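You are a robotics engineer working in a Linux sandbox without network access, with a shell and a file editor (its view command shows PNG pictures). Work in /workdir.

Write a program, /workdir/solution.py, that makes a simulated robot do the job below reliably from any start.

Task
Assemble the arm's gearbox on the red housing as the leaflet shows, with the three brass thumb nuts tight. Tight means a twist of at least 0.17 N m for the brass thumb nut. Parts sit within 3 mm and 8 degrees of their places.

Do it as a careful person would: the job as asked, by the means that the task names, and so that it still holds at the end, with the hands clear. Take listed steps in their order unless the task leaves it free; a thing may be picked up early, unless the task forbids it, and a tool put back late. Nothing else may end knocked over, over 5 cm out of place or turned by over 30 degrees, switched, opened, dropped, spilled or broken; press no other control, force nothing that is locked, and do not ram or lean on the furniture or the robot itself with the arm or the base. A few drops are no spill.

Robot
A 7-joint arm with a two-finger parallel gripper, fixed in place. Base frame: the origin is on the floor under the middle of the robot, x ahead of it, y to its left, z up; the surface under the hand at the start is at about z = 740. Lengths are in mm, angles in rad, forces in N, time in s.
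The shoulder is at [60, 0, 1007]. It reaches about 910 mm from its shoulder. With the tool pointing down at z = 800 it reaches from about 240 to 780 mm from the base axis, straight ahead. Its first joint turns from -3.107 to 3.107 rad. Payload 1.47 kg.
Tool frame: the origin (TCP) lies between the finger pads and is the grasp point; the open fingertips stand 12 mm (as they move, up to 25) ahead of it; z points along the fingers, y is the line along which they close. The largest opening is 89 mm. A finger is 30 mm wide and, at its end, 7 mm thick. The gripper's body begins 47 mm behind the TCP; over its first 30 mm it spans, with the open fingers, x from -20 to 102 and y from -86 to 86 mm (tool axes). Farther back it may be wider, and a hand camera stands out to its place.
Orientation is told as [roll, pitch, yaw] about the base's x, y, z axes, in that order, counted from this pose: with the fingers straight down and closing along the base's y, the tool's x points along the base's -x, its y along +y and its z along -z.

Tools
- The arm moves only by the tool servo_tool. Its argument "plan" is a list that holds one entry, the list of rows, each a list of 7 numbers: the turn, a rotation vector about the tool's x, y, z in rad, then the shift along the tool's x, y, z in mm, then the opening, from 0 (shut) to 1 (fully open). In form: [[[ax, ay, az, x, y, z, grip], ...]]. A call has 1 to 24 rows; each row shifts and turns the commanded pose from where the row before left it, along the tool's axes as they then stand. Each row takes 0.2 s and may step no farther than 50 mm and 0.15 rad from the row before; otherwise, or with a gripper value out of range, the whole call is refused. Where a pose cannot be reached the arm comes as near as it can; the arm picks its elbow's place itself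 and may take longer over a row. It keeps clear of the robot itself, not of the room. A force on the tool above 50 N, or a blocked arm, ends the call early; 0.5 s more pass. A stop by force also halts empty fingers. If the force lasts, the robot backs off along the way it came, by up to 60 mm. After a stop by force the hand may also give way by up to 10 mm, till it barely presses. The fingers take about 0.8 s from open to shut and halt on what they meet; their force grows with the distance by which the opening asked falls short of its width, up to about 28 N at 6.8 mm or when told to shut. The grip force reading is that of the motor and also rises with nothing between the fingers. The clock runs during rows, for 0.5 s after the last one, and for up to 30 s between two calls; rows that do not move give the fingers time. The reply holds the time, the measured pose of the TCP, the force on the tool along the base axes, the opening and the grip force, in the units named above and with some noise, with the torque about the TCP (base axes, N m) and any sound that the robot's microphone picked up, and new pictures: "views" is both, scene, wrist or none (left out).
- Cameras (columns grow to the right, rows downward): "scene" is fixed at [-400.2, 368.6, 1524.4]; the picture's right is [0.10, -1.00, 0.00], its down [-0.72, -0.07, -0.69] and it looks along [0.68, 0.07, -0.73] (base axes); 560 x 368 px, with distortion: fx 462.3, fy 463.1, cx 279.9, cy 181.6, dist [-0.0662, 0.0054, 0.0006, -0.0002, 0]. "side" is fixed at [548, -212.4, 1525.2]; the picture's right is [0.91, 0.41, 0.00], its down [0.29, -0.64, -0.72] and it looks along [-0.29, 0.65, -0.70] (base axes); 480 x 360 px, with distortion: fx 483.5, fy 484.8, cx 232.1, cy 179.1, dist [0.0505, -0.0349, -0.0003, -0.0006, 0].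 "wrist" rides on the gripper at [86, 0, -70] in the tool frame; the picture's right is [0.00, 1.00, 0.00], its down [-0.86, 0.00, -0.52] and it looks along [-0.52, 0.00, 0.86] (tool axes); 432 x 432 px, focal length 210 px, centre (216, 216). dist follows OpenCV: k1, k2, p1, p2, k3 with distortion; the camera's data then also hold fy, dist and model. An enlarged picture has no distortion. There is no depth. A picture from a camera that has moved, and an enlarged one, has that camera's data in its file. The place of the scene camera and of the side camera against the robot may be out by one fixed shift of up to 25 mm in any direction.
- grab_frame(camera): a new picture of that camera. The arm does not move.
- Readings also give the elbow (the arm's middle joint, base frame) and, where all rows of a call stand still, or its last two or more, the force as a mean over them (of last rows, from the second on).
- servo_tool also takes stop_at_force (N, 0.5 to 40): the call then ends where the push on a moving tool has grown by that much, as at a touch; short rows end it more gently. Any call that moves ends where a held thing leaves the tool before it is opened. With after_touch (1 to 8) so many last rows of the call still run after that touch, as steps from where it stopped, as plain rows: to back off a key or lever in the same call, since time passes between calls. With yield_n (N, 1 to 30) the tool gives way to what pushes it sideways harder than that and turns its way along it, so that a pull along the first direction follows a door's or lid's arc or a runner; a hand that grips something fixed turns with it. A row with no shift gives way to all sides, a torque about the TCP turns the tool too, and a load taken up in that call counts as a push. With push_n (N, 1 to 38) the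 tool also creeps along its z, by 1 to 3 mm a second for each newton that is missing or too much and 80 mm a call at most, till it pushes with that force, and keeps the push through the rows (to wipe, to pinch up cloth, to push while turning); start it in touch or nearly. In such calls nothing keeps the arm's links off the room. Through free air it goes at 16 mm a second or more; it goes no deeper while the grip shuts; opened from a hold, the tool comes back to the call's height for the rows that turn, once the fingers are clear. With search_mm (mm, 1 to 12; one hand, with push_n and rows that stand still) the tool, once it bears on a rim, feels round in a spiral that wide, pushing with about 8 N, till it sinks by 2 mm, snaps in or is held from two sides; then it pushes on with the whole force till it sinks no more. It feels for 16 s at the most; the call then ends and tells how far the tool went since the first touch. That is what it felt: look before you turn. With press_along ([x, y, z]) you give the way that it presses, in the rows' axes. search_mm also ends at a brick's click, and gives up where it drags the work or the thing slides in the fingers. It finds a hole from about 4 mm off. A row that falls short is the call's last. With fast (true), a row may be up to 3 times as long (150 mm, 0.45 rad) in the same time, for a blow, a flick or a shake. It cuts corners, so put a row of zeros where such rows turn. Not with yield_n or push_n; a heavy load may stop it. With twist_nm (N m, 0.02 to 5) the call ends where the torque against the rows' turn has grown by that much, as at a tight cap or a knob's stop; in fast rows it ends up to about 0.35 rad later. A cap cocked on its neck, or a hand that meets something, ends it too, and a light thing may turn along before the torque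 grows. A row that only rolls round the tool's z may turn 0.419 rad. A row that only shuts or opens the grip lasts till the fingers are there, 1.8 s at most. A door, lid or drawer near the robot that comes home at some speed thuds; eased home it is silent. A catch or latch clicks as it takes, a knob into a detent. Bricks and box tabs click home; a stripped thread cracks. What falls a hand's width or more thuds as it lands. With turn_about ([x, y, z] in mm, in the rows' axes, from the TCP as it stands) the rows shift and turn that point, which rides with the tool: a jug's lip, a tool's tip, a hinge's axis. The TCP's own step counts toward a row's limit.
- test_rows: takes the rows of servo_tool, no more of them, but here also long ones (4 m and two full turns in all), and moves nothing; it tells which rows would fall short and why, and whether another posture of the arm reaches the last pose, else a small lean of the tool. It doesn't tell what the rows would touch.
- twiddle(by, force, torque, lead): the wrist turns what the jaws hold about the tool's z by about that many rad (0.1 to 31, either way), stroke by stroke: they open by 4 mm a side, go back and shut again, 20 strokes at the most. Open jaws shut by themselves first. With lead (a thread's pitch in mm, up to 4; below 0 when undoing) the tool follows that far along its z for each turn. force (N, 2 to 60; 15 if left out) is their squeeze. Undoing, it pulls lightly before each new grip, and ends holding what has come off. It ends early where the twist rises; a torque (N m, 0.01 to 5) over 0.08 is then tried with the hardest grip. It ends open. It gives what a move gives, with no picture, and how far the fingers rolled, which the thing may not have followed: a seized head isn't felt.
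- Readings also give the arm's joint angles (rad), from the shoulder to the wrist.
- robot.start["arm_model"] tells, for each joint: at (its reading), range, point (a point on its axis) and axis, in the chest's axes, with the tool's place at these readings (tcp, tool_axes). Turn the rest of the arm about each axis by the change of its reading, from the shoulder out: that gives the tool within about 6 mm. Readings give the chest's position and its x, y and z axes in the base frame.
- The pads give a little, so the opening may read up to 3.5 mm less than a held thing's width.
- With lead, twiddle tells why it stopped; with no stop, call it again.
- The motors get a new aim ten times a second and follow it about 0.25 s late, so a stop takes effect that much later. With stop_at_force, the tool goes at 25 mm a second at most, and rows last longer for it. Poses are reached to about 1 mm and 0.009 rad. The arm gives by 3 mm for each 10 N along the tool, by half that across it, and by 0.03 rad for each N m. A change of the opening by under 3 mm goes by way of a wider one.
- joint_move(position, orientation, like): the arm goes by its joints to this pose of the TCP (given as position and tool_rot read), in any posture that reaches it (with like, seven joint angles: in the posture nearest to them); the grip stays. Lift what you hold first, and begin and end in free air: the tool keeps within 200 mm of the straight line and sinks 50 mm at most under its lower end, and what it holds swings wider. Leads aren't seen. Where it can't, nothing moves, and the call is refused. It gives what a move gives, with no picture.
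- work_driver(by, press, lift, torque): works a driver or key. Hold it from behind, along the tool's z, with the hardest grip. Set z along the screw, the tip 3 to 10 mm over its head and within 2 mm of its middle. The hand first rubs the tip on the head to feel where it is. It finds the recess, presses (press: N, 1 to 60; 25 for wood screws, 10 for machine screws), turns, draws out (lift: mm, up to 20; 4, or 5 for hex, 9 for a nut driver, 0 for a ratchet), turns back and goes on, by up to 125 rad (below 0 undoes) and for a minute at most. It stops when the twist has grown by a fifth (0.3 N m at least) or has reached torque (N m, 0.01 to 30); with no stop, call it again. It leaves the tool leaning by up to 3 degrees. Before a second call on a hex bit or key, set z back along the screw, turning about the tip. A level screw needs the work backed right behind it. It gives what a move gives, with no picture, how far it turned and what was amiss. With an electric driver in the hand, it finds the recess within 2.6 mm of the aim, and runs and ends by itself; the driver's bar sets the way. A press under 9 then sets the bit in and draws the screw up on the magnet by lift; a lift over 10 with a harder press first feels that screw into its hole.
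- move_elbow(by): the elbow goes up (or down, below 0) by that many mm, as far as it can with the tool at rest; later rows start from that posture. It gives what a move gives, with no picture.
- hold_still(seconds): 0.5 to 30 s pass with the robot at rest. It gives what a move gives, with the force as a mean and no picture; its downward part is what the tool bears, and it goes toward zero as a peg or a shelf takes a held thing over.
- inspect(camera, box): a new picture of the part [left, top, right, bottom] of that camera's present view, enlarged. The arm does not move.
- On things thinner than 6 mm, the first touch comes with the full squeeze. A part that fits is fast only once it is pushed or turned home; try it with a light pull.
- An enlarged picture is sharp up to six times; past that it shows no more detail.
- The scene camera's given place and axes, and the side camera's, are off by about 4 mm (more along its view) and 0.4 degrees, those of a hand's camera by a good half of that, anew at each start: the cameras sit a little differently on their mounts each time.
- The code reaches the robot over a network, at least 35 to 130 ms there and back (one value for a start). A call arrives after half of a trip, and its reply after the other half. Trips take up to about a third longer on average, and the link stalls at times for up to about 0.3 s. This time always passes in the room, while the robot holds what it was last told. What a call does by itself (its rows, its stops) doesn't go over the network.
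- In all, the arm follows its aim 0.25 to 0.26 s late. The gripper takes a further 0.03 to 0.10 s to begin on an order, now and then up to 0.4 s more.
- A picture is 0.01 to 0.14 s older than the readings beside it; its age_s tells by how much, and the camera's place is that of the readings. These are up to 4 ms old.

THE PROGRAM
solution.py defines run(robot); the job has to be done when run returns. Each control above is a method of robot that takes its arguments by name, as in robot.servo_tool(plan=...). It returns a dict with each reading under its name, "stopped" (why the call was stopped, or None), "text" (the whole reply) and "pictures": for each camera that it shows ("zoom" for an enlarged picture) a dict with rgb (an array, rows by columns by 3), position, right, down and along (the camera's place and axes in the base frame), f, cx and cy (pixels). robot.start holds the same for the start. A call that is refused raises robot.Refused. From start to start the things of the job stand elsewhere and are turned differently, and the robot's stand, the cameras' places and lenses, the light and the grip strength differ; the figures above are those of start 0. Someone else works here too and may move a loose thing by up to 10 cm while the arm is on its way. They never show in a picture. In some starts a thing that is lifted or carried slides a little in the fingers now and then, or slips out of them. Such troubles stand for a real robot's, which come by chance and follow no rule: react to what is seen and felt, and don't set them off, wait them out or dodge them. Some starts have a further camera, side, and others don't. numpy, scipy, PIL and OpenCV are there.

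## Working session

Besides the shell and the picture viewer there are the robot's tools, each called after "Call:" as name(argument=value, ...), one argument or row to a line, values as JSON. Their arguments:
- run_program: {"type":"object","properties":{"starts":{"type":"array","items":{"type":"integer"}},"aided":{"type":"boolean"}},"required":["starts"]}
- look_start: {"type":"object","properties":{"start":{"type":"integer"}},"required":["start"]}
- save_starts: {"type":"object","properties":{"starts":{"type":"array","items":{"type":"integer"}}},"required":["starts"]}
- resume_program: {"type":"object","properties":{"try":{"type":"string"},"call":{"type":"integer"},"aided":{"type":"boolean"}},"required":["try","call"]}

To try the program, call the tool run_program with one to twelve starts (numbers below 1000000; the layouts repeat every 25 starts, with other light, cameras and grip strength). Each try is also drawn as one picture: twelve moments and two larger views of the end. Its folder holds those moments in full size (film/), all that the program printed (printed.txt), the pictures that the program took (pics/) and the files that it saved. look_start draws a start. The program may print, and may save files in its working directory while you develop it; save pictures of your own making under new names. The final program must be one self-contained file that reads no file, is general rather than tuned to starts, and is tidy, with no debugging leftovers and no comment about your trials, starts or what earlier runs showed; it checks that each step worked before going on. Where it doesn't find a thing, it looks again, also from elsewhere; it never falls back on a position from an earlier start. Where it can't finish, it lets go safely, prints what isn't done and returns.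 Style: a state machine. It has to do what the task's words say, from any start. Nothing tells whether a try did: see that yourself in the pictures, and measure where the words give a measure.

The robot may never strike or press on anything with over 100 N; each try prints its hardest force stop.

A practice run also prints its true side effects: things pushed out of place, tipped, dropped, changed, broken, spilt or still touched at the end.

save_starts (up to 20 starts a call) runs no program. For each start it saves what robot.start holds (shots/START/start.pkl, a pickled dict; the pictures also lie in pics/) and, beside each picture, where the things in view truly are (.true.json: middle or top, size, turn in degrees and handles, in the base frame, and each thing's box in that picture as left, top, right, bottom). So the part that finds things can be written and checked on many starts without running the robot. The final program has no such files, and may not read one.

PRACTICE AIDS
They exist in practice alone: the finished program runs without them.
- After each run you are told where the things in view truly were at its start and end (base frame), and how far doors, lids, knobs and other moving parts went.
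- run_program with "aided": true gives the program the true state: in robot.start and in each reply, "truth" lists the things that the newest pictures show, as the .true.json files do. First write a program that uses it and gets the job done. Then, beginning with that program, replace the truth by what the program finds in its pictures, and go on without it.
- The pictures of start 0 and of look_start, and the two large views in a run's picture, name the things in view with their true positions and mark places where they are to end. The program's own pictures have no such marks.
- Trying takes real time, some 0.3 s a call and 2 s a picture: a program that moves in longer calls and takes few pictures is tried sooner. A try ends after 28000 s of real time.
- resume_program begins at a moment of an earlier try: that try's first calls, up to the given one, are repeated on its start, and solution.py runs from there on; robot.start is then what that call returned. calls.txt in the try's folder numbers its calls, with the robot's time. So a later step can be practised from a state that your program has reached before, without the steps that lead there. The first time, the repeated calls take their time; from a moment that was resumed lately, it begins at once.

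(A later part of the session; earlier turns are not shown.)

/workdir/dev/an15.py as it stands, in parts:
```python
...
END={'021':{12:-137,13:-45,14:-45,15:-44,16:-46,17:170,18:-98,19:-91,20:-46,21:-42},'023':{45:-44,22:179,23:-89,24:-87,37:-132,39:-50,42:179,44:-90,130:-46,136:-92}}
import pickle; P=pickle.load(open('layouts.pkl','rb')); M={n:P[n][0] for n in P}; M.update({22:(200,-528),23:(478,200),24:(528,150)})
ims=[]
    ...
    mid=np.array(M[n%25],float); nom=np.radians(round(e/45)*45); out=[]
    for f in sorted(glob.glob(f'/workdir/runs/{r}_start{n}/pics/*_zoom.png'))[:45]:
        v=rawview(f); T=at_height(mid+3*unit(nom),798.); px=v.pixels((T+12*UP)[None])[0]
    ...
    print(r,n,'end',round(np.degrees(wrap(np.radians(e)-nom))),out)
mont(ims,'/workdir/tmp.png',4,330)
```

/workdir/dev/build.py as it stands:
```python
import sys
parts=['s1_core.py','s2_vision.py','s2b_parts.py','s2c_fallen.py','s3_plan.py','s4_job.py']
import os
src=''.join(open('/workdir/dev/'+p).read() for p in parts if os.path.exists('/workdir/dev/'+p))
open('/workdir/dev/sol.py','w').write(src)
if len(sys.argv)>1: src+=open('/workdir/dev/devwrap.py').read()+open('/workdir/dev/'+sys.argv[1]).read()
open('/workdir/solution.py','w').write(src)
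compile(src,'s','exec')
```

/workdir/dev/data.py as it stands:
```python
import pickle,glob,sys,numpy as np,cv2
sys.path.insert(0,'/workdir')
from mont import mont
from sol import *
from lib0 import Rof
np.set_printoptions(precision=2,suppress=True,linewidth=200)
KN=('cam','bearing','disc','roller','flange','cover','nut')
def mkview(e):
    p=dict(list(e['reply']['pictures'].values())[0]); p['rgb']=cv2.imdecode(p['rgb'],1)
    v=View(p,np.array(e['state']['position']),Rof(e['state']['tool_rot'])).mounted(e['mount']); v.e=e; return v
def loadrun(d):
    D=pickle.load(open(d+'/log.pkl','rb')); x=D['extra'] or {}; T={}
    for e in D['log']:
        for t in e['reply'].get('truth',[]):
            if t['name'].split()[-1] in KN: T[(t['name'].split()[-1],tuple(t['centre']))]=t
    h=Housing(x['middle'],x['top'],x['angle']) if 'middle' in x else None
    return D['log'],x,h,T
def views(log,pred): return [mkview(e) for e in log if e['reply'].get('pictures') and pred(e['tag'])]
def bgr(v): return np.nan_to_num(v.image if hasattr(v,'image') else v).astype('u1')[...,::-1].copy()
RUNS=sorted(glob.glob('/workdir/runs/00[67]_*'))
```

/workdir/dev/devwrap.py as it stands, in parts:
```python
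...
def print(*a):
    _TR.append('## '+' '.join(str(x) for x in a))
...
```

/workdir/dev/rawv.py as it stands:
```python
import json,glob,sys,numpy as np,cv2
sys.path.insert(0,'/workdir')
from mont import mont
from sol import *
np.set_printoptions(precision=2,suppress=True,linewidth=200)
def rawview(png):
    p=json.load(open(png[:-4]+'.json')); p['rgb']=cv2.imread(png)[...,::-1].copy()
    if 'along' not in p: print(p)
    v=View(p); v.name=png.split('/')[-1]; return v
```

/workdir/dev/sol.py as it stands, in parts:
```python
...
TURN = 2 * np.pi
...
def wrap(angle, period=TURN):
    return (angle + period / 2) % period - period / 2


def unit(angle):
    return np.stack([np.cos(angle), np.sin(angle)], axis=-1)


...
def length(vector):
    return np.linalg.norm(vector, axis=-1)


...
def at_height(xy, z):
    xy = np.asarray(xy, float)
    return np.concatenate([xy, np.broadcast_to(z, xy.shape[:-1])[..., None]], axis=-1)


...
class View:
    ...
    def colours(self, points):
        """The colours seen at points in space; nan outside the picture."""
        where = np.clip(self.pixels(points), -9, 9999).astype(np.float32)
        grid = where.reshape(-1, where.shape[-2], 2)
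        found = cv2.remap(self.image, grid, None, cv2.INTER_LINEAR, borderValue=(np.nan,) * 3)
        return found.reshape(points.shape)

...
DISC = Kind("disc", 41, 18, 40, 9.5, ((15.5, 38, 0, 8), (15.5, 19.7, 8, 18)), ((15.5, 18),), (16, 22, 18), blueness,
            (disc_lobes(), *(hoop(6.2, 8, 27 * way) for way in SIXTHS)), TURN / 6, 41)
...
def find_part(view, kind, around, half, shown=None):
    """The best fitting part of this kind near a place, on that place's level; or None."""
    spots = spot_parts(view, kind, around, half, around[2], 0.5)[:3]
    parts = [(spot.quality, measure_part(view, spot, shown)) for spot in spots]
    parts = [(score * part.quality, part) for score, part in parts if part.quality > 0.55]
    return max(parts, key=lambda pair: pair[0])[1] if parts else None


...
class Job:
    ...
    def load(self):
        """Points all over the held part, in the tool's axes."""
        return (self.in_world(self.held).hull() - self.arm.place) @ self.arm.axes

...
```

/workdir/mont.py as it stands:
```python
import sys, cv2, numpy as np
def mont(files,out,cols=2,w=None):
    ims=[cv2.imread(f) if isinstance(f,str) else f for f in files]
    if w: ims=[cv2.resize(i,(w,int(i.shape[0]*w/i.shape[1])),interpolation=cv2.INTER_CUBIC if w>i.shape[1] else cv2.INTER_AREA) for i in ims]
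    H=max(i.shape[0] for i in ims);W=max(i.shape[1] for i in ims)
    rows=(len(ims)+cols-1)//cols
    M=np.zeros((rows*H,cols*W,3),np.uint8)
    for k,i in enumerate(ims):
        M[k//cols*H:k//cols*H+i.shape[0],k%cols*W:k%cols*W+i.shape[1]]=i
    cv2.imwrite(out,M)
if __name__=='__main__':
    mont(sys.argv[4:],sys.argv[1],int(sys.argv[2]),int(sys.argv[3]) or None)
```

Call:
run_program(
  starts=[44,17,18,39,16,21],
  aided=true,
)

```text
start 44: the program ran to its end; ended at 1171 s after 375 calls; force stops 0; side effects: none; picture: runs/024_start44/film.png
truly, at the start (base frame, mm): brass cam middle [495.0, 354.0, 746.0], turned 20.0 degrees; ball bearing middle [326.0, 219.0, 746.0], turned 112.0 degrees; lobed disc middle [316.0, -26.0, 749.0], turned 61.0 degrees; roller middle [513.0, -59.0, 750.0], turned -108.0 degrees; roller middle [351.0, 85.0, 750.0], turned -177.0 degrees; roller middle [324.0, 386.0, 750.0], turned 4.0 degrees; roller middle [466.0, 259.0, 750.0], turned -136.0 degrees; roller middle [483.0, 190.0, 750.0], turned -171.0 degrees; roller middle [534.0, 37.0, 750.0], turned -25.0 degrees; roller middle [627.0, 308.0, 750.0], turned 154.0 degrees; output flange middle [424.0, -152.0, 764.0], turned -131.0 degrees; spoked cover middle [558.0, -178.0, 748.0], turned -172.0 degrees; brass thumb nut middle [702.0, 323.0, 747.0], turned -122.0 degrees; brass thumb nut middle [409.0, 392.0, 747.0], turned -89.0 degrees; brass thumb nut middle [410.0, 252.0, 747.0], turned 160.0 degrees
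truly, at the end (base frame, mm): brass cam middle [478.0, 97.0, 804.0], turned -93.0 degrees; ball bearing middle [478.0, 97.0, 804.0], turned 87.0 degrees; lobed disc middle [479.0, 98.0, 807.0], turned 89.0 degrees; roller middle [458.0, 142.0, 808.0], turned -148.0 degrees; roller middle [498.0, 142.0, 808.0], turned -162.0 degrees; roller middle [442.0, 71.0, 808.0], turned 22.0 degrees; roller middle [523.0, 111.0, 808.0], turned 166.0 degrees; roller middle [514.0, 72.0, 808.0], turned 85.0 degrees; roller middle [478.0, 54.0, 808.0], turned 29.0 degrees; roller middle [433.0, 111.0, 808.0], turned 141.0 degrees; output flange middle [478.0, 100.0, 824.0], turned -90.0 degrees; spoked cover middle [475.0, 93.0, 829.0], turned 150.0 degrees; brass thumb nut middle [447.0, 47.0, 833.0], turned 176.0 degrees; brass thumb nut middle [447.0, 153.0, 833.0], turned -149.0 degrees; brass thumb nut middle [539.0, 100.0, 833.0], turned 103.0 degrees
truly, parts that move: teal mailer left inner wall turns from 90 (shut) to 0 (open) degrees: -0 at the start, -0 to -0 on the way, -0 at the end; teal mailer left wall top turns from 90 (shut) to 0 (open) degrees: -0 at the start, -0 to -0 on the way, -0 at the end; teal mailer left lid wing turns from 90 (shut) to 0 (open) degrees: 0 at the start, 0 to 0 on the way, 0 at the end

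start 17: the program ran to its end; ended at 466 s after 280 calls; force stops 0; side effects: none; picture: runs/024_start17/film.png
truly, at the start (base frame, mm): brass cam middle [401.0, -650.0, 746.0], turned -117.0 degrees; ball bearing middle [372.0, -402.0, 746.0], turned -87.0 degrees; lobed disc middle [13.0, -401.0, 749.0], turned -144.0 degrees; roller middle [310.0, -536.0, 750.0], turned -56.0 degrees; roller middle [342.0, -696.0, 750.0], turned 57.0 degrees; roller middle [166.0, -686.0, 750.0], turned -105.0 degrees; roller middle [114.0, -704.0, 750.0], turned 161.0 degrees; roller middle [197.0, -633.0, 750.0], turned -158.0 degrees; roller middle [213.0, -678.0, 750.0], turned 39.0 degrees; roller middle [350.0, -446.0, 750.0], turned 125.0 degrees; output flange middle [-109.0, -376.0, 764.0], turned 36.0 degrees; spoked cover middle [-52.0, -582.0, 748.0], turned -41.0 degrees; brass thumb nut middle [69.0, -583.0, 747.0], turned 127.0 degrees; brass thumb nut middle [102.0, -359.0, 747.0], turned 94.0 degrees; brass thumb nut middle [184.0, -416.0, 747.0], turned 45.0 degrees
truly, at the end (base frame, mm): brass cam middle [147.0, -528.0, 804.0], turned 176.0 degrees; ball bearing middle [147.0, -528.0, 804.0], turned -92.0 degrees; lobed disc middle [148.0, -529.0, 807.0], turned -60.0 degrees; roller middle [192.0, -548.0, 808.0], turned -50.0 degrees; roller middle [121.0, -492.0, 808.0], turned 111.0 degrees; roller middle [121.0, -564.0, 808.0], turned -180.0 degrees; roller middle [160.0, -483.0, 808.0], turned 43.0 degrees; roller middle [104.0, -528.0, 808.0], turned 84.0 degrees; roller middle [160.0, -573.0, 808.0], turned 138.0 degrees; roller middle [192.0, -508.0, 808.0], turned 45.0 degrees; output flange middle [151.0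, -528.0, 824.0], turned 60.0 degrees; spoked cover middle [-52.0, -582.0, 748.0], turned -41.0 degrees; brass thumb nut middle [69.0, -583.0, 747.0], turned 127.0 degrees; brass thumb nut middle [102.0, -359.0, 747.0], turned 94.0 degrees; brass thumb nut middle [184.0, -416.0, 747.0], turned 45.0 degrees
truly, parts that move: teal mailer left inner wall turns from 90 (shut) to 0 (open) degrees: -0 at the start, -0 to -0 on the way, -0 at the end

start 18: the program ran to its end; ended at 485 s after 282 calls; force stops 0; side effects: none; picture: runs/024_start18/film.png
truly, at the start (base frame, mm): brass cam middle [528.0, 139.0, 746.0], turned -77.0 degrees; ball bearing middle [445.0, 465.0, 746.0], turned 82.0 degrees; lobed disc middle [387.0, 90.0, 749.0], turned 14.0 degrees; roller middle [415.0, 401.0, 750.0], turned -116.0 degrees; roller middle [390.0, 437.0, 750.0], turned 107.0 degrees; roller middle [676.0, 285.0, 750.0], turned 67.0 degrees; roller middle [478.0, 322.0, 750.0], turned 8.0 degrees; roller middle [387.0, 267.0, 750.0], turned -47.0 degrees; roller middle [444.0, 511.0, 750.0], turned 170.0 degrees; roller middle [394.0, 497.0, 750.0], turned 3.0 degrees; output flange middle [645.0, 115.0, 764.0], turned -74.0 degrees; spoked cover middle [640.0, -60.0, 748.0], turned -129.0 degrees; brass thumb nut middle [580.0, 428.0, 747.0], turned 177.0 degrees; brass thumb nut middle [541.0, 358.0, 747.0], turned 146.0 degrees; brass thumb nut middle [609.0, 315.0, 747.0], turned -21.0 degrees
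truly, at the end (base frame, mm): brass cam middle [528.0, 248.0, 804.0], turned -91.0 degrees; ball bearing middle [528.0, 248.0, 804.0], turned 54.0 degrees; lobed disc middle [528.0, 248.0, 807.0], turned 30.0 degrees; roller middle [548.0, 292.0, 808.0], turned 180.0 degrees; roller middle [508.0, 292.0, 808.0], turned 6.0 degrees; roller middle [564.0, 221.0, 808.0], turned 5.0 degrees; roller middle [573.0, 261.0, 808.0], turned 85.0 degrees; roller middle [528.0, 204.0, 808.0], turned -14.0 degrees; roller middle [492.0, 222.0, 808.0], turned -168.0 degrees; roller middle [483.0, 261.0, 808.0], turned -37.0 degrees; output flange middle [528.0, 251.0, 824.0], turned -90.0 degrees; spoked cover middle [640.0, -60.0, 748.0], turned -129.0 degrees; brass thumb nut middle [580.0, 428.0, 747.0], turned 177.0 degrees; brass thumb nut middle [541.0, 358.0, 747.0], turned 146.0 degrees; brass thumb nut middle [609.0, 315.0, 747.0], turned -21.0 degrees
truly, parts that move: teal mailer left inner wall turns from 90 (shut) to 0 (open) degrees: -0 at the start, -0 to -0 on the way, -0 at the end
|locate disc: moved was disc:t0.0,z9,d154

start 39: the program ran to its end; ended at 435 s after 257 calls; force stops 0; side effects: none; picture: runs/024_start39/film.png
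truly, at the start (base frame, mm): brass cam middle [479.0, 238.0, 746.0], turned 4.0 degrees; ball bearing middle [249.0, 384.0, 746.0], turned 39.0 degrees; lobed disc middle [437.0, 144.0, 749.0], turned -125.0 degrees; roller middle [418.0, 252.0, 750.0], turned -177.0 degrees; roller middle [308.0, 426.0, 750.0], turned 114.0 degrees; roller middle [521.0, 215.0, 750.0], turned 20.0 degrees; roller middle [450.0, 430.0, 750.0], turned -6.0 degrees; roller middle [383.0, 274.0, 750.0], turned 35.0 degrees; roller middle [466.0, 598.0, 750.0], turned -95.0 degrees; roller middle [382.0, 460.0, 750.0], turned -76.0 degrees; output flange middle [570.0, 60.0, 764.0], turned 111.0 degrees; spoked cover middle [591.0, 274.0, 748.0], turned -48.0 degrees; brass thumb nut middle [536.0, 484.0, 747.0], turned -95.0 degrees; brass thumb nut middle [386.0, 603.0, 747.0], turned 4.0 degrees; brass thumb nut middle [196.0, 434.0, 747.0], turned -63.0 degrees
truly, at the end (base frame, mm): brass cam middle [482.0, 336.0, 804.0], turned -46.0 degrees; ball bearing middle [482.0, 336.0, 804.0], turned 15.0 degrees; lobed disc middle [482.0, 336.0, 807.0], turned -46.0 degrees; roller middle [436.0, 353.0, 808.0], turned 140.0 degrees; roller middle [440.0, 313.0, 808.0], turned 91.0 degrees; roller middle [512.0, 305.0, 808.0], turned 71.0 degrees; roller middle [525.0, 343.0, 808.0], turned -88.0 degrees; roller middle [464.0, 381.0, 808.0], turned -64.0 degrees; roller middle [474.0, 292.0, 808.0], turned -156.0 degrees; roller middle [504.0, 377.0, 808.0], turned -116.0 degrees; output flange middle [479.0, 338.0, 824.0], turned 135.0 degrees; spoked cover middle [591.0, 274.0, 748.0], turned -48.0 degrees; brass thumb nut middle [536.0, 484.0, 747.0], turned -95.0 degrees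; brass thumb nut middle [386.0, 603.0, 747.0], turned 4.0 degrees; brass thumb nut middle [196.0, 434.0, 747.0], turned -63.0 degrees
truly, parts that move: teal mailer left inner wall turns from 90 (shut) to 0 (open) degrees: -0 at the start, -0 to -0 on the way, -0 at the end

start 16: the program ran to its end; ended at 505 s after 299 calls; force stops 0; side effects: none; picture: runs/024_start16/film.png
truly, at the start (base frame, mm): brass cam middle [301.0, 236.0, 746.0], turned 43.0 degrees; ball bearing middle [62.0, 495.0, 746.0], turned 113.0 degrees; lobed disc middle [418.0, 144.0, 749.0], turned 8.0 degrees; roller middle [475.0, 392.0, 750.0], turned 108.0 degrees; roller middle [301.0, 510.0, 750.0], turned -25.0 degrees; roller middle [215.0, 621.0, 750.0], turned 23.0 degrees; roller middle [181.0, 538.0, 750.0], turned 113.0 degrees; roller middle [226.0, 460.0, 750.0], turned 131.0 degrees; roller middle [323.0, 307.0, 750.0], turned 82.0 degrees; roller middle [149.0, 617.0, 750.0], turned -38.0 degrees; output flange middle [503.0, 49.0, 764.0], turned 138.0 degrees; spoked cover middle [639.0, 193.0, 748.0], turned -128.0 degrees; brass thumb nut middle [453.0, 449.0, 747.0], turned 41.0 degrees; brass thumb nut middle [238.0, 550.0, 747.0], turned -122.0 degrees; brass thumb nut middle [152.0, 451.0, 747.0], turned -166.0 degrees; leaflet middle [526.0, 618.0, 873.0], turned -46.0 degrees
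truly, at the end (base frame, mm): brass cam middle [375.0, 371.0, 804.0], turned -46.0 degrees; ball bearing middle [375.0, 371.0, 804.0], turned 73.0 degrees; lobed disc middle [375.0, 371.0, 807.0], turned 16.0 degrees; roller middle [406.0, 341.0, 808.0], turned -163.0 degrees; roller middle [398.0, 413.0, 808.0], turned -76.0 degrees; roller middle [334.0, 349.0, 808.0], turned -71.0 degrees; roller middle [330.0, 389.0, 808.0], turned 34.0 degrees; roller middle [358.0, 417.0, 808.0], turned 138.0 degrees; roller middle [419.0, 379.0, 808.0], turned 50.0 degrees; roller middle [368.0, 328.0, 808.0], turned -4.0 degrees; output flange middle [374.0, 374.0, 824.0], turned 137.0 degrees; spoked cover middle [639.0, 193.0, 748.0], turned -128.0 degrees; brass thumb nut middle [453.0, 449.0, 747.0], turned 41.0 degrees; brass thumb nut middle [238.0, 550.0, 747.0], turned -122.0 degrees; brass thumb nut middle [152.0, 451.0, 747.0], turned -166.0 degrees; leaflet middle [526.0, 618.0, 873.0], turned -46.0 degrees
truly, parts that move: teal mailer left inner wall turns from 90 (shut) to 0 (open) degrees: -0 at the start, -0 to -0 on the way, -0 at the end
|carry disc: it slipped out of the f disc:t0.0,z9,d169 |carry roller: it slipped out of the roller:t0.0,z10,d100

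start 21: the program ran to its end; ended at 485 s after 280 calls; force stops 0; side effects: none; picture: runs/024_start21/film.png
truly, at the start (base frame, mm): brass cam middle [107.0, 565.0, 746.0], turned 162.0 degrees; ball bearing middle [57.0, 583.0, 746.0], turned 22.0 degrees; lobed disc middle [314.0, 404.0, 749.0], turned 1.0 degrees; roller middle [463.0, 586.0, 750.0], turned 42.0 degrees; roller middle [461.0, 332.0, 750.0], turned 14.0 degrees; roller middle [327.0, 741.0, 750.0], turned -173.0 degrees; roller middle [350.0, 700.0, 750.0], turned -53.0 degrees; roller middle [430.0, 617.0, 750.0], turned 79.0 degrees; roller middle [145.0, 635.0, 750.0], turned -147.0 degrees; roller middle [287.0, 665.0, 750.0], turned 167.0 degrees; output flange middle [499.0, 236.0, 764.0], turned 134.0 degrees; spoked cover middle [643.0, 363.0, 748.0], turned 45.0 degrees; brass thumb nut middle [502.0, 429.0, 747.0], turned 21.0 degrees; brass thumb nut middle [165.0, 469.0, 747.0], turned -99.0 degrees; brass thumb nut middle [206.0, 543.0, 747.0], turned 48.0 degrees; folded club t-shirt middle [-52.0, 743.0, 771.0], turned -44.0 degrees
truly, at the end (base frame, mm): brass cam middle [411.0, 478.0, 804.0], turned -44.0 degrees; ball bearing middle [411.0, 478.0, 804.0], turned -14.0 degrees; lobed disc middle [411.0, 478.0, 807.0], turned 75.0 degrees; roller middle [454.0, 484.0, 808.0], turned -37.0 degrees; roller middle [441.0, 447.0, 808.0], turned 90.0 degrees; roller middle [404.0, 434.0, 808.0], turned 74.0 degrees; roller middle [365.0, 494.0, 808.0], turned -117.0 degrees; roller middle [433.0, 519.0, 808.0], turned 42.0 degrees; roller middle [370.0, 455.0, 808.0], turned -174.0 degrees; roller middle [394.0, 523.0, 808.0], turned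 176.0 degrees; output flange middle [409.0, 479.0, 824.0], turned 136.0 degrees; spoked cover middle [643.0, 363.0, 748.0], turned 45.0 degrees; brass thumb nut middle [502.0, 429.0, 747.0], turned 21.0 degrees; brass thumb nut middle [165.0, 469.0, 747.0], turned -99.0 degrees; brass thumb nut middle [206.0, 543.0, 747.0], turned 48.0 degrees; folded club t-shirt middle [-52.0, 743.0, 771.0], turned -44.0 degrees
truly, parts that move: teal mailer left inner wall turns from 90 (shut) to 0 (open) degrees: -0 at the start, -0 to -0 on the way, -0 at the end
```

```bash
cd /workdir/dev; python3 build.py; cat > an16.py <<'E'
from data import *
for d in sorted(glob.glob(f'/workdir/runs/{sys.argv[1]}_start*')):
    log,x,h,T=loadrun(d); nom=round(np.degrees(h.angle)/45)*45; out=[]; last=None
    print(d[-11:],'angle',round(np.degrees(wrap(h.angle-np.radians(nom))),1),'flat',round(np.degrees(wrap(x['flat']-np.radians(nom))),1))
    for e in log:
        for t in e['reply'].get('truth',[]):
            if t['name']=='brass cam' and t['centre'][2]>800 and e['reply'].get('pictures'):
                y=round(np.degrees(wrap(np.radians(t['yaw']-nom))))
                if y!=last: out.append(f"{e['n']} {e['tag']}: {y}"); last=y
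    print('   ',' | '.join(out))
E
python3 an16.py 024; grep -A14 "==== check_hold cam" ../runs/024_start17/trace.txt | cut -c1-260
```

```text
024_start16 angle -0.2 flat -0.7
    48 extra check_hold cam: -2 | 72 extra release bearing: -1
024_start17 angle 0.1 flat -0.6
    69 extra check_hold cam: -1 | 72 extra release cam: 0 | 94 extra release bearing: -4
024_start18 angle -0.2 flat -0.4
    48 extra check_hold cam: -2 | 73 extra release bearing: -3 | 112 extra release disc: -1
024_start21 angle -0.1 flat -0.3
    48 extra check_hold cam: -2 | 91 extra release disc: 1
024_start39 angle 0.2 flat 0.4
    47 extra check_hold cam: 0 | 51 extra release cam: -6 | 72 extra release bearing: -3 | 91 extra release disc: -1
024_start44 angle 0.0 flat -0.1
    64 extra check_hold cam: -1 | 87 extra release bearing: -3 | 90 extra check_height bearing: -4 | 108 extra check_height disc: -3
==== check_hold cam
69 grab_frame {'camera': 'wrist'} extra check_hold cam
70 inspect {'camera': 'wrist', 'box': [181, 236, 253, 308]} check_hold cam
==== insert cam
71 121.5 servo 13 {'stop_at_force': 10} p[147.2, -528.0, 826.5] r[0.003, 0.001, 0.939] F[-2.0, 4.4, 6.2] T[0.02, 0.05, -0.04] w20.1/22.0 j3=0.024 j7=0.81 
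==== release cam
72 grab_frame {'camera': 'wrist'} extra release cam
73 123.4 servo 1  p[147.2, -528.0, 826.6] r[0.003, 0.0, 0.941] F[0.5, -0.3, -0.1] T[0.01, -0.02, 0.0] w28.3/0.3 j3=0.024 j7=0.808 mean force: [-0.01, 0.06, -0.09]
74 125.4 servo 7  p[147.6, -528.3, 888.5] r[0.003, 0.002, 0.941] F[-0.7, -0.5, -0.3] T[0.0, 0.0, -0.01] w28.3/0.1 j3=0.012 j7=0.801 
==== check_height cam
75 grab_frame {'camera': 'wrist'} extra check_height cam
76 inspect {'camera': 'wrist', 'box': [180, 179, 252, 251]} check_height cam
==== check_turn cam
77 128.2 servo 10  p[134.9, -444.1, 900.9] r[0.0, 0.003, 1.733] F[0.1, 0.5, 0.6] T[0.01, -0.02, -0.03] w28.3/0.0 j3=0.047 j7=0.003 
78 inspect {'camera': 'wrist', 'box': [177, 53, 259, 135]} check_turn cam
```

```bash
cd /workdir/runs; paste <(awk '{print $1,$2,$4}' 023_start44/calls.txt) | awk '{d=$2-p; p=$2; printf "%s:%s:%.1f ", $1, substr($3,1,3), d}' | fold -w 220 | head -30
```

```text
1:ser:5.7 2:ser:1.0 3:gra:0.0 4:ser:2.1 5:ins:0.1 6:ser:2.9 7:ins:0.2 8:ser:2.8 9:ins:0.0 10:ser:3.4 11:ins:0.0 12:ser:3.6 13:ins:0.0 14:ser:3.2 15:ins:0.1 16:ser:2.7 17:ins:0.1 18:ins:1.0 19:ser:2.9 20:gra:0.0 21:ser:3.
8 22:ins:0.1 23:ser:4.0 24:ins:0.1 25:ser:4.0 26:ins:0.0 27:ser:3.5 28:ins:0.1 29:ser:3.8 30:ins:0.0 31:ser:4.2 32:ins:0.0 33:ser:3.9 34:ins:0.0 35:ser:4.3 36:ins:0.0 37:ser:4.8 38:ins:0.1 39:ser:3.7 40:ins:0.0 41:ser:4.
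0 42:ins:0.0 43:ser:4.3 44:ins:0.1 45:ser:4.8 46:ins:0.0 47:ser:4.2 48:ins:0.1 49:ser:4.2 50:ins:0.1 51:ser:4.5 52:ins:0.0 53:ser:3.9 54:ser:2.6 55:ins:0.1 56:ser:1.8 57:ser:1.6 58:ins:0.0 59:ser:2.6 60:ser:1.2 61:ser:1.
5 62:ser:5.6 63:ser:3.5 64:ins:0.1 65:ser:3.5 66:ser:0.9 67:ser:2.0 68:ins:0.0 69:ser:3.7 70:ins:0.1 71:ser:1.0 72:ser:2.0 73:ins:0.0 74:ser:1.9 75:ser:1.6 76:ins:0.0 77:ser:0.8 78:ser:2.4 79:ins:0.0 80:hol:1.6 81:ser:1.
2 82:ser:1.8 83:ins:0.0 84:ser:6.5 85:ins:0.1 86:ser:3.2 87:ins:0.0 88:ser:2.0 89:ins:0.1 90:ser:3.1 91:ins:0.1 92:ser:9.9 93:ser:3.2 94:ins:0.1 95:ser:1.8 96:ser:1.5 97:ins:0.1 98:ser:2.5 99:ser:1.2 100:ser:1.6 101:ser:
5.7 102:ins:0.0 103:ser:3.6 104:ser:1.3 105:ser:2.0 106:ins:0.0 107:ser:1.2 108:ser:2.4 109:ins:0.1 110:ser:1.8 111:ser:1.6 112:ins:0.1 113:ser:2.6 114:ser:0.9 115:ser:1.7 116:ser:5.4 117:ins:0.0 118:ser:3.4 119:ser:0.9 
120:ser:1.8 121:ins:0.0 122:ser:1.7 123:ins:0.1 124:ser:1.0 125:ser:1.7 126:joi:1.6 127:ins:0.1 128:ser:9.3 129:ser:2.8 130:ser:1.6 131:ins:0.0 132:ser:3.0 133:ser:1.1 134:ser:1.8 135:ser:4.1 136:ser:3.0 137:ser:1.0 138:
ser:1.5 139:ser:1.3 140:ser:3.4 141:ins:0.0 142:ser:2.3 143:ser:1.5 144:ins:0.1 145:ser:2.6 146:ser:1.1 147:ser:1.6 148:ser:5.8 149:ser:1.0 150:ins:0.0 151:ser:3.2 152:ser:1.3 153:ser:1.8 154:ins:0.1 155:ser:0.9 156:ser:
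2.6 157:ins:0.1 158:ser:3.3 159:ser:1.6 160:ins:0.0 161:ser:2.6 162:ser:1.1 163:ser:1.6 164:ser:5.9 165:ser:1.2 166:ins:0.0 167:ser:3.2 168:ser:1.4 169:ser:1.7 170:ins:0.1 171:ser:1.0 172:ser:2.5 173:ins:0.1 174:ser:1.8 
175:ser:1.6 176:ins:0.0 177:ser:2.6 178:ser:1.1 179:ser:1.6 180:ser:6.0 181:ser:2.4 182:ins:0.1 183:ser:3.4 184:ser:1.0 185:ser:1.8 186:ins:0.0 187:ser:1.0 188:ser:2.6 189:ins:0.0 190:ser:1.8 191:ser:1.5 192:ins:0.1 193:
ser:2.6 194:ser:1.1 195:ser:1.6 196:ser:5.5 197:ins:0.1 198:ser:3.2 199:ser:1.3 200:ser:1.8 201:ins:0.1 202:ser:0.9 203:ser:2.4 204:ins:0.0 205:ser:1.9 206:ser:1.6 207:ins:0.0 208:ser:2.6 209:ser:1.1 210:ser:1.6 211:ser:
6.1 212:ser:2.4 213:ins:0.0 214:ser:4.2 215:ser:1.4 216:ser:1.8 217:ins:0.0 218:ser:1.2 219:ser:3.4 220:ins:0.0 221:ser:1.8 222:ser:1.5 223:ins:0.1 224:ser:2.5 225:ser:1.2 226:ser:1.6 227:ser:6.0 228:ser:1.5 229:ins:0.1 
230:ser:3.1 231:ser:1.4 232:ser:1.8 233:ins:0.0 234:ser:1.0 235:ser:2.4 236:ins:0.0 237:ser:1.8 238:ser:1.5 239:ins:0.1 240:ser:2.5 241:ser:1.2 242:ser:1.6 243:ser:6.0 244:ser:3.0 245:ins:0.0 246:ser:3.0 247:ser:1.6 248:
ser:1.7 249:ins:0.1 250:ser:1.0 251:ser:3.9 252:ins:0.1 253:ser:1.8 254:ser:1.6 255:ins:0.0 256:ser:3.0 257:ser:1.0 258:ser:1.6 259:ser:5.6 260:ser:1.3 261:ins:0.1 262:ser:3.0 263:ser:1.3 264:ser:1.6 265:ins:0.1 266:ser:
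1.6 267:ins:0.1 268:ser:1.2 269:ser:2.4 270:ins:0.0 271:ser:2.1 272:ser:1.5 273:ins:0.2 274:ser:2.6 275:ser:1.7 276:ser:1.5 277:ser:5.6 278:ser:2.0 279:ins:0.0 280:ser:3.8 281:ser:1.2 282:ser:1.5 283:ins:0.1 284:ser:3.4 
285:ins:0.1 286:ser:1.0 287:ser:2.0 288:ins:0.0 289:ser:1.8 290:ser:1.6 291:ins:0.0 292:ser:2.6 293:ser:1.1 294:ser:1.6 295:ser:5.8 296:ser:1.5 297:ins:0.1 298:ser:2.3 299:twi:59.7 300:twi:68.1 301:twi:19.6 302:twi:11.5 
303:twi:11.0 304:twi:11.3 305:twi:11.1 306:ser:1.4 307:ser:1.5 308:ins:0.1 309:ser:1.0 310:ser:3.0 311:ins:0.0 312:ser:1.8 313:ser:1.5 314:ins:0.1 315:ser:2.5 316:ser:1.0 317:ser:1.6 318:ser:5.6 319:ser:1.0 320:ins:0.0 3
21:ser:2.3 322:twi:61.2 323:twi:59.1 324:twi:40.1 325:twi:11.3 326:twi:13.7 327:twi:11.5 328:twi:11.1 329:ser:1.2 330:ser:1.6 331:ins:0.0 332:ser:1.0 333:ser:2.2 334:ins:0.1 335:ser:2.3 336:ser:1.6 337:ins:0.0 338:ser:2.
8 339:ser:1.2 340:ser:1.5 341:ser:3.8 342:ser:1.0 343:ser:3.0 344:ser:1.0 345:ser:1.5 346:ser:1.3 347:ser:3.0 348:ins:0.0 349:ser:1.8 350:ser:1.5 351:ins:0.1 352:ser:2.5 353:ser:1.2 354:ser:1.6 355:ser:5.8 356:ser:2.3 35
7:ins:0.1 358:ser:2.2 359:twi:60.2 360:twi:69.0 361:twi:22.2 362:twi:11.3 363:twi:11.3 364:twi:11.3 365:twi:11.2 366:ser:1.2 367:ser:1.6 368:ins:0.0 369:ser:5.4 370:ser:2.0 
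```

```bash
cd /workdir/runs; grep -h -o -E "stopped[^|]{0,110}" 0{11,12,15,16,17,19,20,24}_*/trace.txt | sed -E 's/[-0-9.]+/N/g' | sort | uniq -c | sort -rn | head -20; echo; grep -h "twidd " 020_start10[5-8]/trace.txt | grep "'by': 31" | awk '{t=$2; print}' | cut -c1-40,100-330 | head -14
```

```text
    182 stopped: the twist at the wrist rose to the torque asked for
    173 stopped in row N: the force on the tool changed by as much as was asked; the commanded pose now lies on the row's li
    169 stopped in row N: the force on the tool changed by as much as was asked; the commanded pose now lies on the row's lin
     91 stopped in row N: it sank and bears again, or is held from two sides; the commanded pose is now the measured one
     25 stopped in row N: the held thing left the tool; the commanded pose is now the measured one

329 636.3 twidd  {'by': 31, 'force': 20,, -0.004, 1.086] F[0.4, 0.1, 1.1] T[0.03, -0.01, 0.0] w35.8/0.1 j3=-0.337 j7=2.861 mean force: [-0.09, 0.04, -0.17] | fingers rolled: 18.675 | strokes: 7
330 695.8 twidd  {'by': 31, 'force': 20,, 0.002, 1.253] F[-0.1, -0.4, -0.7] T[-0.03, -0.02, 0.04] w35.8/0.1 j3=-0.257 j7=2.724 mean force: [-0.11, -0.05, 0.02] | fingers rolled: 15.533 | strokes: 6
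331 730.0 twidd  {'by': 31, 'force': 20,0.002, -2.204] F[0.3, -0.1, 0.9] T[0.0, 0.03, 0.01] w36.4/0.1 j3=0.182 j7=0.038 mean force: [0.05, -0.22, 0.08] | fingers rolled: 3.875 | strokes: 4 | stopped: the twist at the wrist rose to the torque asked for
352 860.5 twidd  {'by': 31, 'force': 20,, 0.002, 1.189] F[-0.3, 0.6, -1.3] T[-0.01, 0.02, 0.01] w36.5/0.1 j3=-0.206 j7=2.885 mean force: [-0.07, 0.34, 0.03] | fingers rolled: 18.675 | strokes: 7
353 928.5 twidd  {'by': 31, 'force': 20,, 0.002, 1.177] F[-1.2, -0.7, 0.4] T[0.03, -0.01, 0.01] w34.7/0.1 j3=-0.199 j7=2.902 mean force: [0.12, 0.09, 0.02] | fingers rolled: 18.85 | strokes: 7
354 950.0 twidd  {'by': 31, 'force': 20,4, 0.003, -1.927] F[0.0, -0.7, 0.4] T[0.03, 0.01, 0.0] w34.7/0.1 j3=0.375 j7=-0.047 mean force: [0.07, -0.03, 0.07] | fingers rolled: 0.785 | strokes: 2 | stopped: the twist at the wrist rose to the torque asked for
389 1140.0 twidd  {'by': 31, 'force': 207, 0.005, 0.836] F[-0.7, 0.4, -0.2] T[0.0, 0.02, -0.01] w34.5/0.1 j3=-0.25 j7=3.053 mean force: [0.22, 0.14, -0.14] | fingers rolled: 18.85 | strokes: 7
390 1208.3 twidd  {'by': 31, 'force': 205, -0.009, 0.824] F[0.2, 0.4, 0.0] T[0.02, 0.03, 0.01] w34.5/0.0 j3=-0.255 j7=3.063 mean force: [0.11, 0.01, -0.11] | fingers rolled: 18.85 | strokes: 7
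391 1227.6 twidd  {'by': 31, 'force': 2005, 0.002, -2.679] F[0.9, 0.1, -0.5] T[-0.03, 0.01, -0.02] w34.5/0.0 j3=0.237 j7=0.478 mean force: [-0.21, 0.01, -0.09] | fingers rolled: 0.209 | strokes: 2 | stopped: the twist at the wrist rose to the torque asked for
280 520.9 twidd  {'by': 31, 'force': 20,0.005, 0.724] F[0.3, 0.4, -0.5] T[-0.02, 0.0, -0.02] w36.6/0.1 j3=-0.161 j7=2.772 mean force: [-0.07, 0.03, -0.21] | fingers rolled: 18.5 | strokes: 7
281 580.3 twidd  {'by': 31, 'force': 20,, 0.0, 0.721] F[-0.5, -0.1, 0.5] T[-0.01, 0.0, 0.01] w35.8/0.1 j3=-0.182 j7=2.758 mean force: [0.1, 0.05, -0.04] | fingers rolled: 15.708 | strokes: 6
282 615.0 twidd  {'by': 31, 'force': 20,4, 0.002, -2.669] F[-0.5, 0.2, 0.1] T[0.01, 0.02, 0.0] w36.8/0.1 j3=0.192 j7=-0.03 mean force: [-0.17, -0.02, -0.11] | fingers rolled: 3.875 | strokes: 4 | stopped: the twist at the wrist rose to the torque asked for
303 773.3 twidd  {'by': 31, 'force': 20,, 0.003, 1.103] F[-0.4, -0.2, 0.1] T[-0.01, 0.01, 0.0] w34.2/0.1 j3=0.096 j7=2.618 mean force: [0.2, 0.15, -0.2] | fingers rolled: 18.326 | strokes: 7
304 841.2 twidd  {'by': 31, 'force': 20,, -0.009, 1.095] F[-0.7, -0.5, -0.2] T[-0.01, -0.01, -0.01] w34.2/0.1 j3=0.094 j7=2.616 mean force: [-0.15, -0.07, -0.13] | fingers rolled: 18.85 | strokes: 7
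```

```bash
cd /workdir/dev; cat > an17.py <<'E'
from rawv import *
ims=[]
for f in sorted(glob.glob('/workdir/runs/021_start17/pics/*_zoom.png'))[14:24]:
    v=rawview(f); im=v.image.astype('u1')[...,::-1].copy(); ims.append(cv2.putText(im,v.name[:3],(5,30),0,1,(255,255,255),2))
mont(ims,'/workdir/tmp.png',5,300)
E
python3 an17.py; sed -n '/def check_hold/,/def insert/p' s4_job.py
```

```text
    def check_hold(self):
        """Makes up for a turn of the part in the fingers, and grips it anew if it has slid."""
        arm, kind, guess = self.arm, self.held.kind, self.in_world(self.held)
        view = self.snap(guess.top, kind.radius + 10)
        seen = measure_part(view, guess, self.clear_of_fingers(view), 0.3)
        turn = seen.turn - guess.turn
        if (seen.quality < 0.4 or length(seen.place - guess.place) > 1.8) and not self.regripped:
            self.regripped = True
            raise Setback("it has slid in the fingers")
        if kind.marks and seen.quality > 0.55 and abs(turn) > (0.07 if kind is CAM else 0.012):
            self.held.turn += turn
            heading = self.goal.heading - turn
            self.goal = Pose(self.seat_of(self.step).place - tool_axes(heading) @ self.held.place, heading)
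            arm.move(self.goal.at(arm.pose.place[2]))
        return self.insert

    def insert(self):
```

View /workdir/tmp.png

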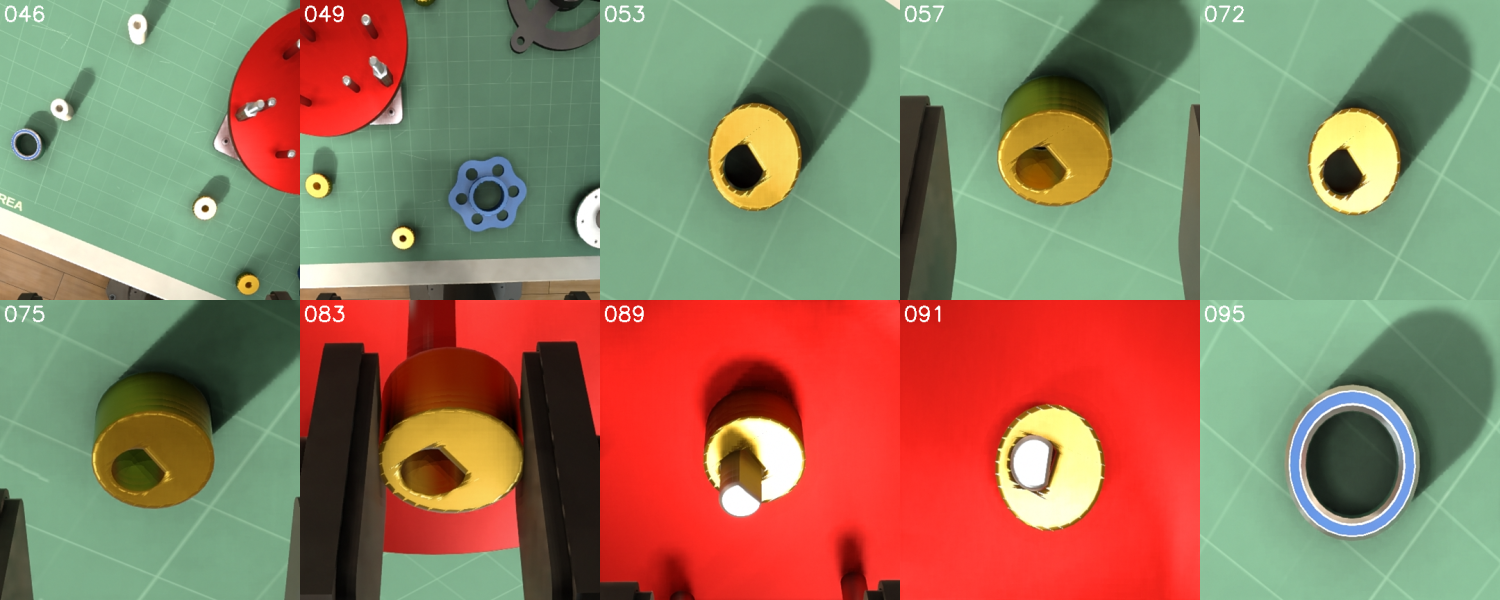

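```bash
cd /workdir/dev; grep -A8 "==== insert cam" ../runs/024_start39/trace.txt | cut -c1-230; for n in 17 44; do grep -A5 "==== insert bearing" ../runs/024_start$n/trace.txt | cut -c1-230; done; cat > an18.py <<'E'
from rawv import *
END={'021':{12:-137,13:-45,14:-45,15:-44,16:-46,17:170,18:-98,19:-91,20:-46,21:-42},'023':{45:-44,22:179,23:-89,24:-87,37:-132,39:-50,42:179,44:-90,130:-46,136:-92}}
import pickle; P=pickle.load(open('layouts.pkl','rb')); M={n:P[n][0] for n in P}; M.update({22:(200,-528),23:(478,200),24:(528,150)})
ims=[]
for r,E in END.items():
  for n,e in E.items():
    mid=np.array(M[n%25],float); nom=np.radians(round(e/45)*45); out=[]
    for f in sorted(glob.glob(f'/workdir/runs/{r}_start{n}/pics/*_zoom.png'))[:70]:
        v=rawview(f); T=at_height(mid+3*unit(nom),798.)
        if length(v.eye[:2]-mid)<15 and 965<v.eye[2]<978 and 450<v.focal[0]<800:
            p=find_part(v,DISC,T,8)
            if p:
                u,w=np.meshgrid(np.arange(-9,15,.1),np.arange(-12,12,.1)); c=v.colours(at_height(mid+u[...,None]*unit(nom)+w[...,None]*unit(nom-TURN/4),810.))
                im=np.nan_to_num(c).astype('u1')[...,::-1].copy(); ims.append(cv2.putText(im,f'{n} {np.degrees(wrap(np.radians(e)-nom)):.0f}',(5,20),0,.7,(255,255,255),2)); break
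mont(ims,'/workdir/tmp.png',5,290)
E
OMP_NUM_THREADS=1 python3 an18.py
```

```text
==== insert cam
50 93.2 servo 13 {'stop_at_force': 10} p[480.9, 335.5, 824.5] r[0.0, -0.002, -2.979] F[0.0, 0.8, 0.8] T[0.0, -0.03, 0.01] w20.0/24.9 j3=-0.305 j7=0.393 stopped in row 13: the force on the tool changed by as much as was asked; the 
==== release cam
51 grab_frame {'camera': 'wrist'} extra release cam
52 94.3 servo 1  p[481.9, 335.3, 824.6] r[0.0, -0.002, -2.979] F[-0.3, 1.0, -0.2] T[0.0, 0.03, 0.0] w28.2/0.0 j3=-0.305 j7=0.391 mean force: [-0.07, -0.04, -0.16]
53 96.3 servo 7  p[481.2, 335.4, 887.5] r[0.0, -0.002, -2.979] F[-0.8, 0.7, 1.4] T[0.01, 0.0, -0.03] w28.2/0.0 j3=-0.318 j7=0.426 
==== check_height cam
54 grab_frame {'camera': 'wrist'} extra check_height cam
55 inspect {'camera': 'wrist', 'box': [180, 169, 252, 241]} check_height cam
==== insert bearing
92 151.2 servo 13 {'stop_at_force': 10} p[148.3, -531.0, 835.2] r[0.005, 0.005, 1.738] F[-0.7, 0.7, 0.4] T[0.0, 0.01, 0.0] w28.8/21.9 j3=0.12 j7=0.047 stopped in row 12: the force on the tool changed by as much as was asked; the c
93 161.1 servo 5 {'push_n': 15, 'search_mm': 4} p[147.8, -527.6, 822.9] r[0.0, 0.005, 1.726] F[0.1, -0.5, -0.7] T[0.01, -0.03, 0.01] w28.8/21.9 j3=0.101 j7=0.049 mean force: [-0.83, -0.25, 7.81] | the tool went since the first tou
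==== release bearing
94 grab_frame {'camera': 'wrist'} extra release bearing
95 162.1 servo 1  p[147.8, -527.8, 822.8] r[0.0, 0.005, 1.726] F[0.5, 0.0, 0.5] T[0.01, -0.01, 0.03] w37.9/0.0 j3=0.101 j7=0.049 mean force: [-0.23, 0.19, 0.14]
==== insert bearing
86 155.3 servo 13 {'stop_at_force': 10} p[477.6, 97.9, 825.0] r[0.0, -0.002, -2.913] F[-2.3, -0.2, 7.4] T[-0.01, 0.0, 0.0] w29.4/28.1 j3=-0.63 j7=-0.084 
==== release bearing
87 grab_frame {'camera': 'wrist'} extra release bearing
88 156.8 servo 1  p[477.2, 97.8, 824.9] r[0.002, -0.004, -2.913] F[-0.9, 0.3, -0.9] T[0.0, -0.03, 0.01] w37.5/0.1 j3=-0.63 j7=-0.082 mean force: [0.07, 0.16, 0.07]
89 158.8 servo 7  p[477.5, 97.4, 887.3] r[0.002, 0.0, -2.913] F[-0.7, 1.1, 0.0] T[0.03, 0.03, 0.02] w37.5/0.1 j3=-0.63 j7=0.024 
```

View /workdir/tmp.png

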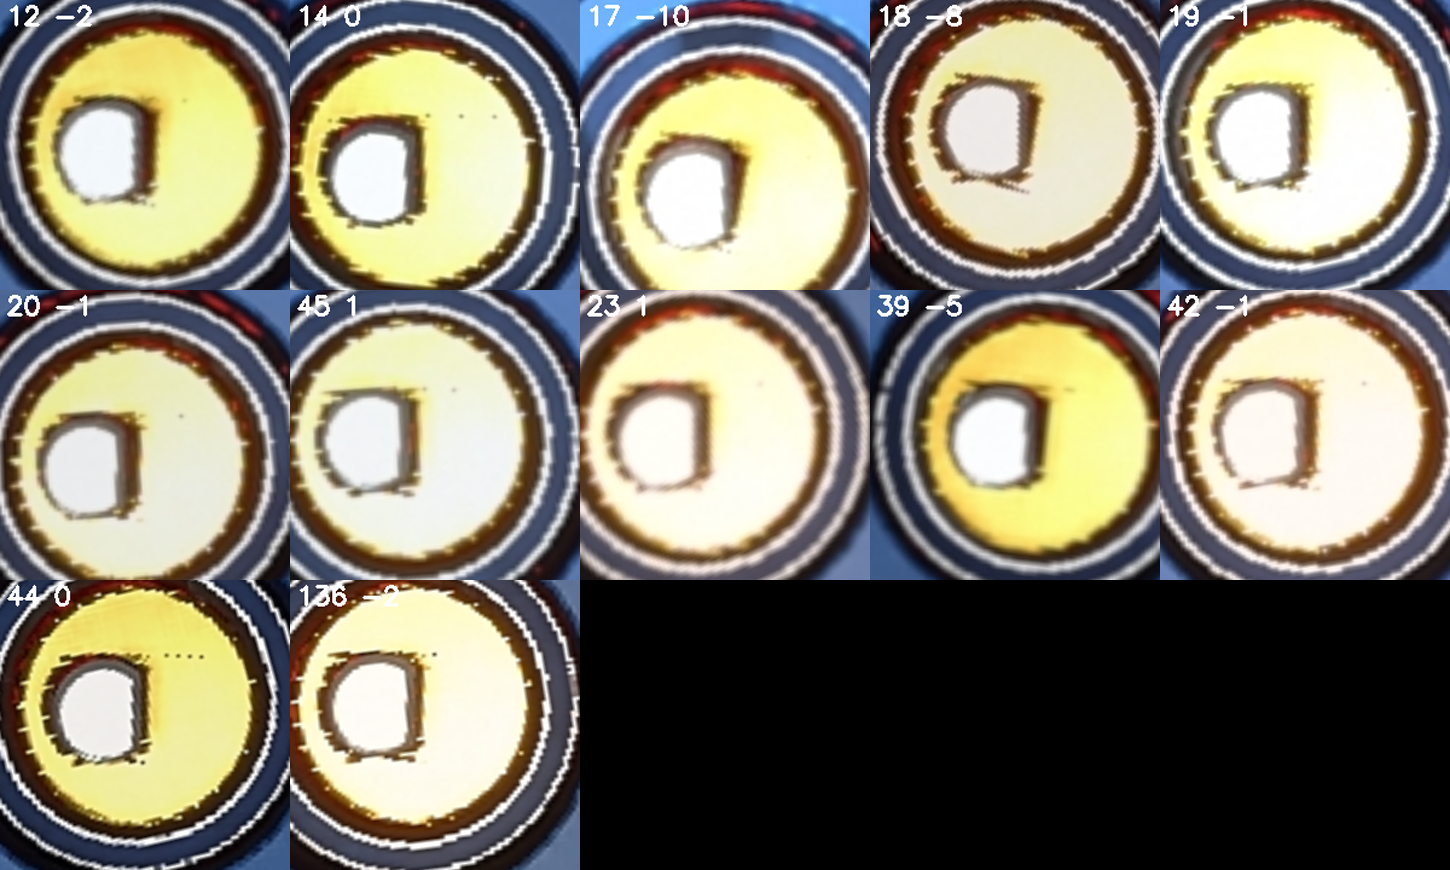

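```bash
cd /workdir/dev; awk '/==== locate bearing/{f=1} /==== release bearing/{f=0} f' ../runs/024_start17/trace.txt | cut -c1-200; python3 - <<'E'
from data import *
log,x,h,T=loadrun('/workdir/runs/024_start17'); print(x['fitted'][:3],h.middle)
for e in log:
    if e['n'] in (89,92): print(np.array(e['args']['plan'][0]).round(3))
E
```

```text
==== locate bearing
79 129.4 servo 1  p[134.8, -444.1, 901.0] r[0.0, 0.003, 1.733] F[-0.1, -0.1, -0.2] T[0.0, -0.02, 0.0] w46.4/0.0 j3=0.047 j7=0.003 mean force: [0.01, -0.16, -0.04]
80 131.6 servo 8  p[316.9, -334.3, 902.2] r[0.002, 0.0, 2.231] F[0.6, -0.2, 0.1] T[-0.03, 0.01, -0.05] w46.4/0.1 j3=0.251 j7=-0.021 
81 inspect {'camera': 'wrist', 'box': [177, 53, 251, 127]} locate bearing
==== grip bearing
82 133.9 servo 7  p[372.6, -401.7, 882.9] r[-0.002, -0.004, 1.831] F[0.4, 0.5, -0.4] T[0.01, 0.0, 0.01] w46.4/0.0 j3=0.311 j7=0.463 
83 135.5 servo 5  p[372.8, -403.0, 797.4] r[-0.002, -0.005, 1.831] F[-0.5, 0.5, 0.3] T[0.0, 0.01, 0.03] w46.4/0.1 j3=0.26 j7=0.503 
84 inspect {'camera': 'wrist', 'box': [175, 198, 259, 282]} grip bearing
85 138.2 servo 10 {'stop_at_force': 8} p[372.6, -401.9, 769.3] r[0.002, 0.003, 1.831] F[0.0, 0.1, 0.2] T[-0.02, 0.01, 0.0] w46.4/0.0 j3=0.236 j7=0.529 
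86 139.3 servo 1  p[372.4, -401.7, 768.8] r[0.002, 0.002, 1.831] F[0.2, 0.0, 0.3] T[0.01, 0.01, -0.01] w28.8/21.8 j3=0.236 j7=0.527 mean force: [-0.06, 0.03, 0.27]
87 140.9 servo 5  p[372.0, -400.0, 794.9] r[0.002, 0.003, 1.831] F[-0.3, -0.4, -0.2] T[0.0, 0.01, 0.0] w28.8/21.5 j3=0.284 j7=0.525 
==== carry bearing
88 146.8 servo 24  p[146.5, -529.2, 867.5] r[0.002, 0.0, 1.738] F[0.3, -0.9, -1.1] T[0.01, -0.04, 0.0] w28.8/22.0 j3=0.136 j7=0.035 
89 148.0 servo 3  p[147.7, -529.9, 855.9] r[0.002, 0.0, 1.74] F[-0.2, 0.5, 0.0] T[-0.04, -0.03, 0.04] w28.8/22.1 j3=0.133 j7=0.04 
==== check_hold bearing
90 grab_frame {'camera': 'wrist'} extra check_hold bearing
91 inspect {'camera': 'wrist', 'box': [173, 227, 261, 315]} check_hold bearing
==== insert bearing
92 151.2 servo 13 {'stop_at_force': 10} p[148.3, -531.0, 835.2] r[0.005, 0.005, 1.738] F[-0.7, 0.7, 0.4] T[0.0, 0.01, 0.0] w28.8/21.9 j3=0.12 j7=0.047 stopped in row 12: the force on the tool changed 
93 161.1 servo 5 {'push_n': 15, 'search_mm': 4} p[147.8, -527.6, 822.9] r[0.0, 0.005, 1.726] F[0.1, -0.5, -0.7] T[0.01, -0.03, 0.01] w28.8/21.9 j3=0.101 j7=0.049 mean force: [-0.83, -0.25, 7.81] | the
[('cam', array([ 147.45, -528.13,  798.07]), np.float64(3.162926752754165)), ('bearing', array([ 147.45, -528.13,  798.07]), np.float64(3.666178564653053)), ('disc', array([ 147.31, -528.7 ,  798.07]), np.float64(3.667413017934294))] [ 150.03 -528.12]
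[[ 0.    0.    0.    0.   -0.    8.01  0.  ]
 [ 0.    0.    0.    0.   -0.    4.    0.  ]
 [ 0.    0.    0.    0.    0.    0.    0.  ]]
[[ 0.   -0.    0.   -0.02 -0.    1.33  0.  ]
 [-0.   -0.    0.   -0.04 -0.    2.67  0.  ]
 [-0.   -0.    0.   -0.04 -0.    2.67  0.  ]
 [-0.   -0.    0.   -0.04 -0.    2.67  0.  ]
 [-0.   -0.    0.   -0.04 -0.    2.67  0.  ]
 [-0.   -0.    0.   -0.04 -0.    2.67  0.  ]
 [-0.   -0.    0.   -0.04 -0.    2.67  0.  ]
 [-0.   -0.    0.   -0.04 -0.    2.67  0.  ]
 [-0.   -0.    0.   -0.04 -0.    2.67  0.  ]
 [-0.   -0.    0.   -0.04 -0.    2.67  0.  ]
 [-0.   -0.    0.   -0.04 -0.    2.67  0.  ]
 [-0.   -0.    0.   -0.04 -0.    2.67  0.  ]
 [-0.   -0.    0.   -0.02 -0.    1.33  0.  ]]
```

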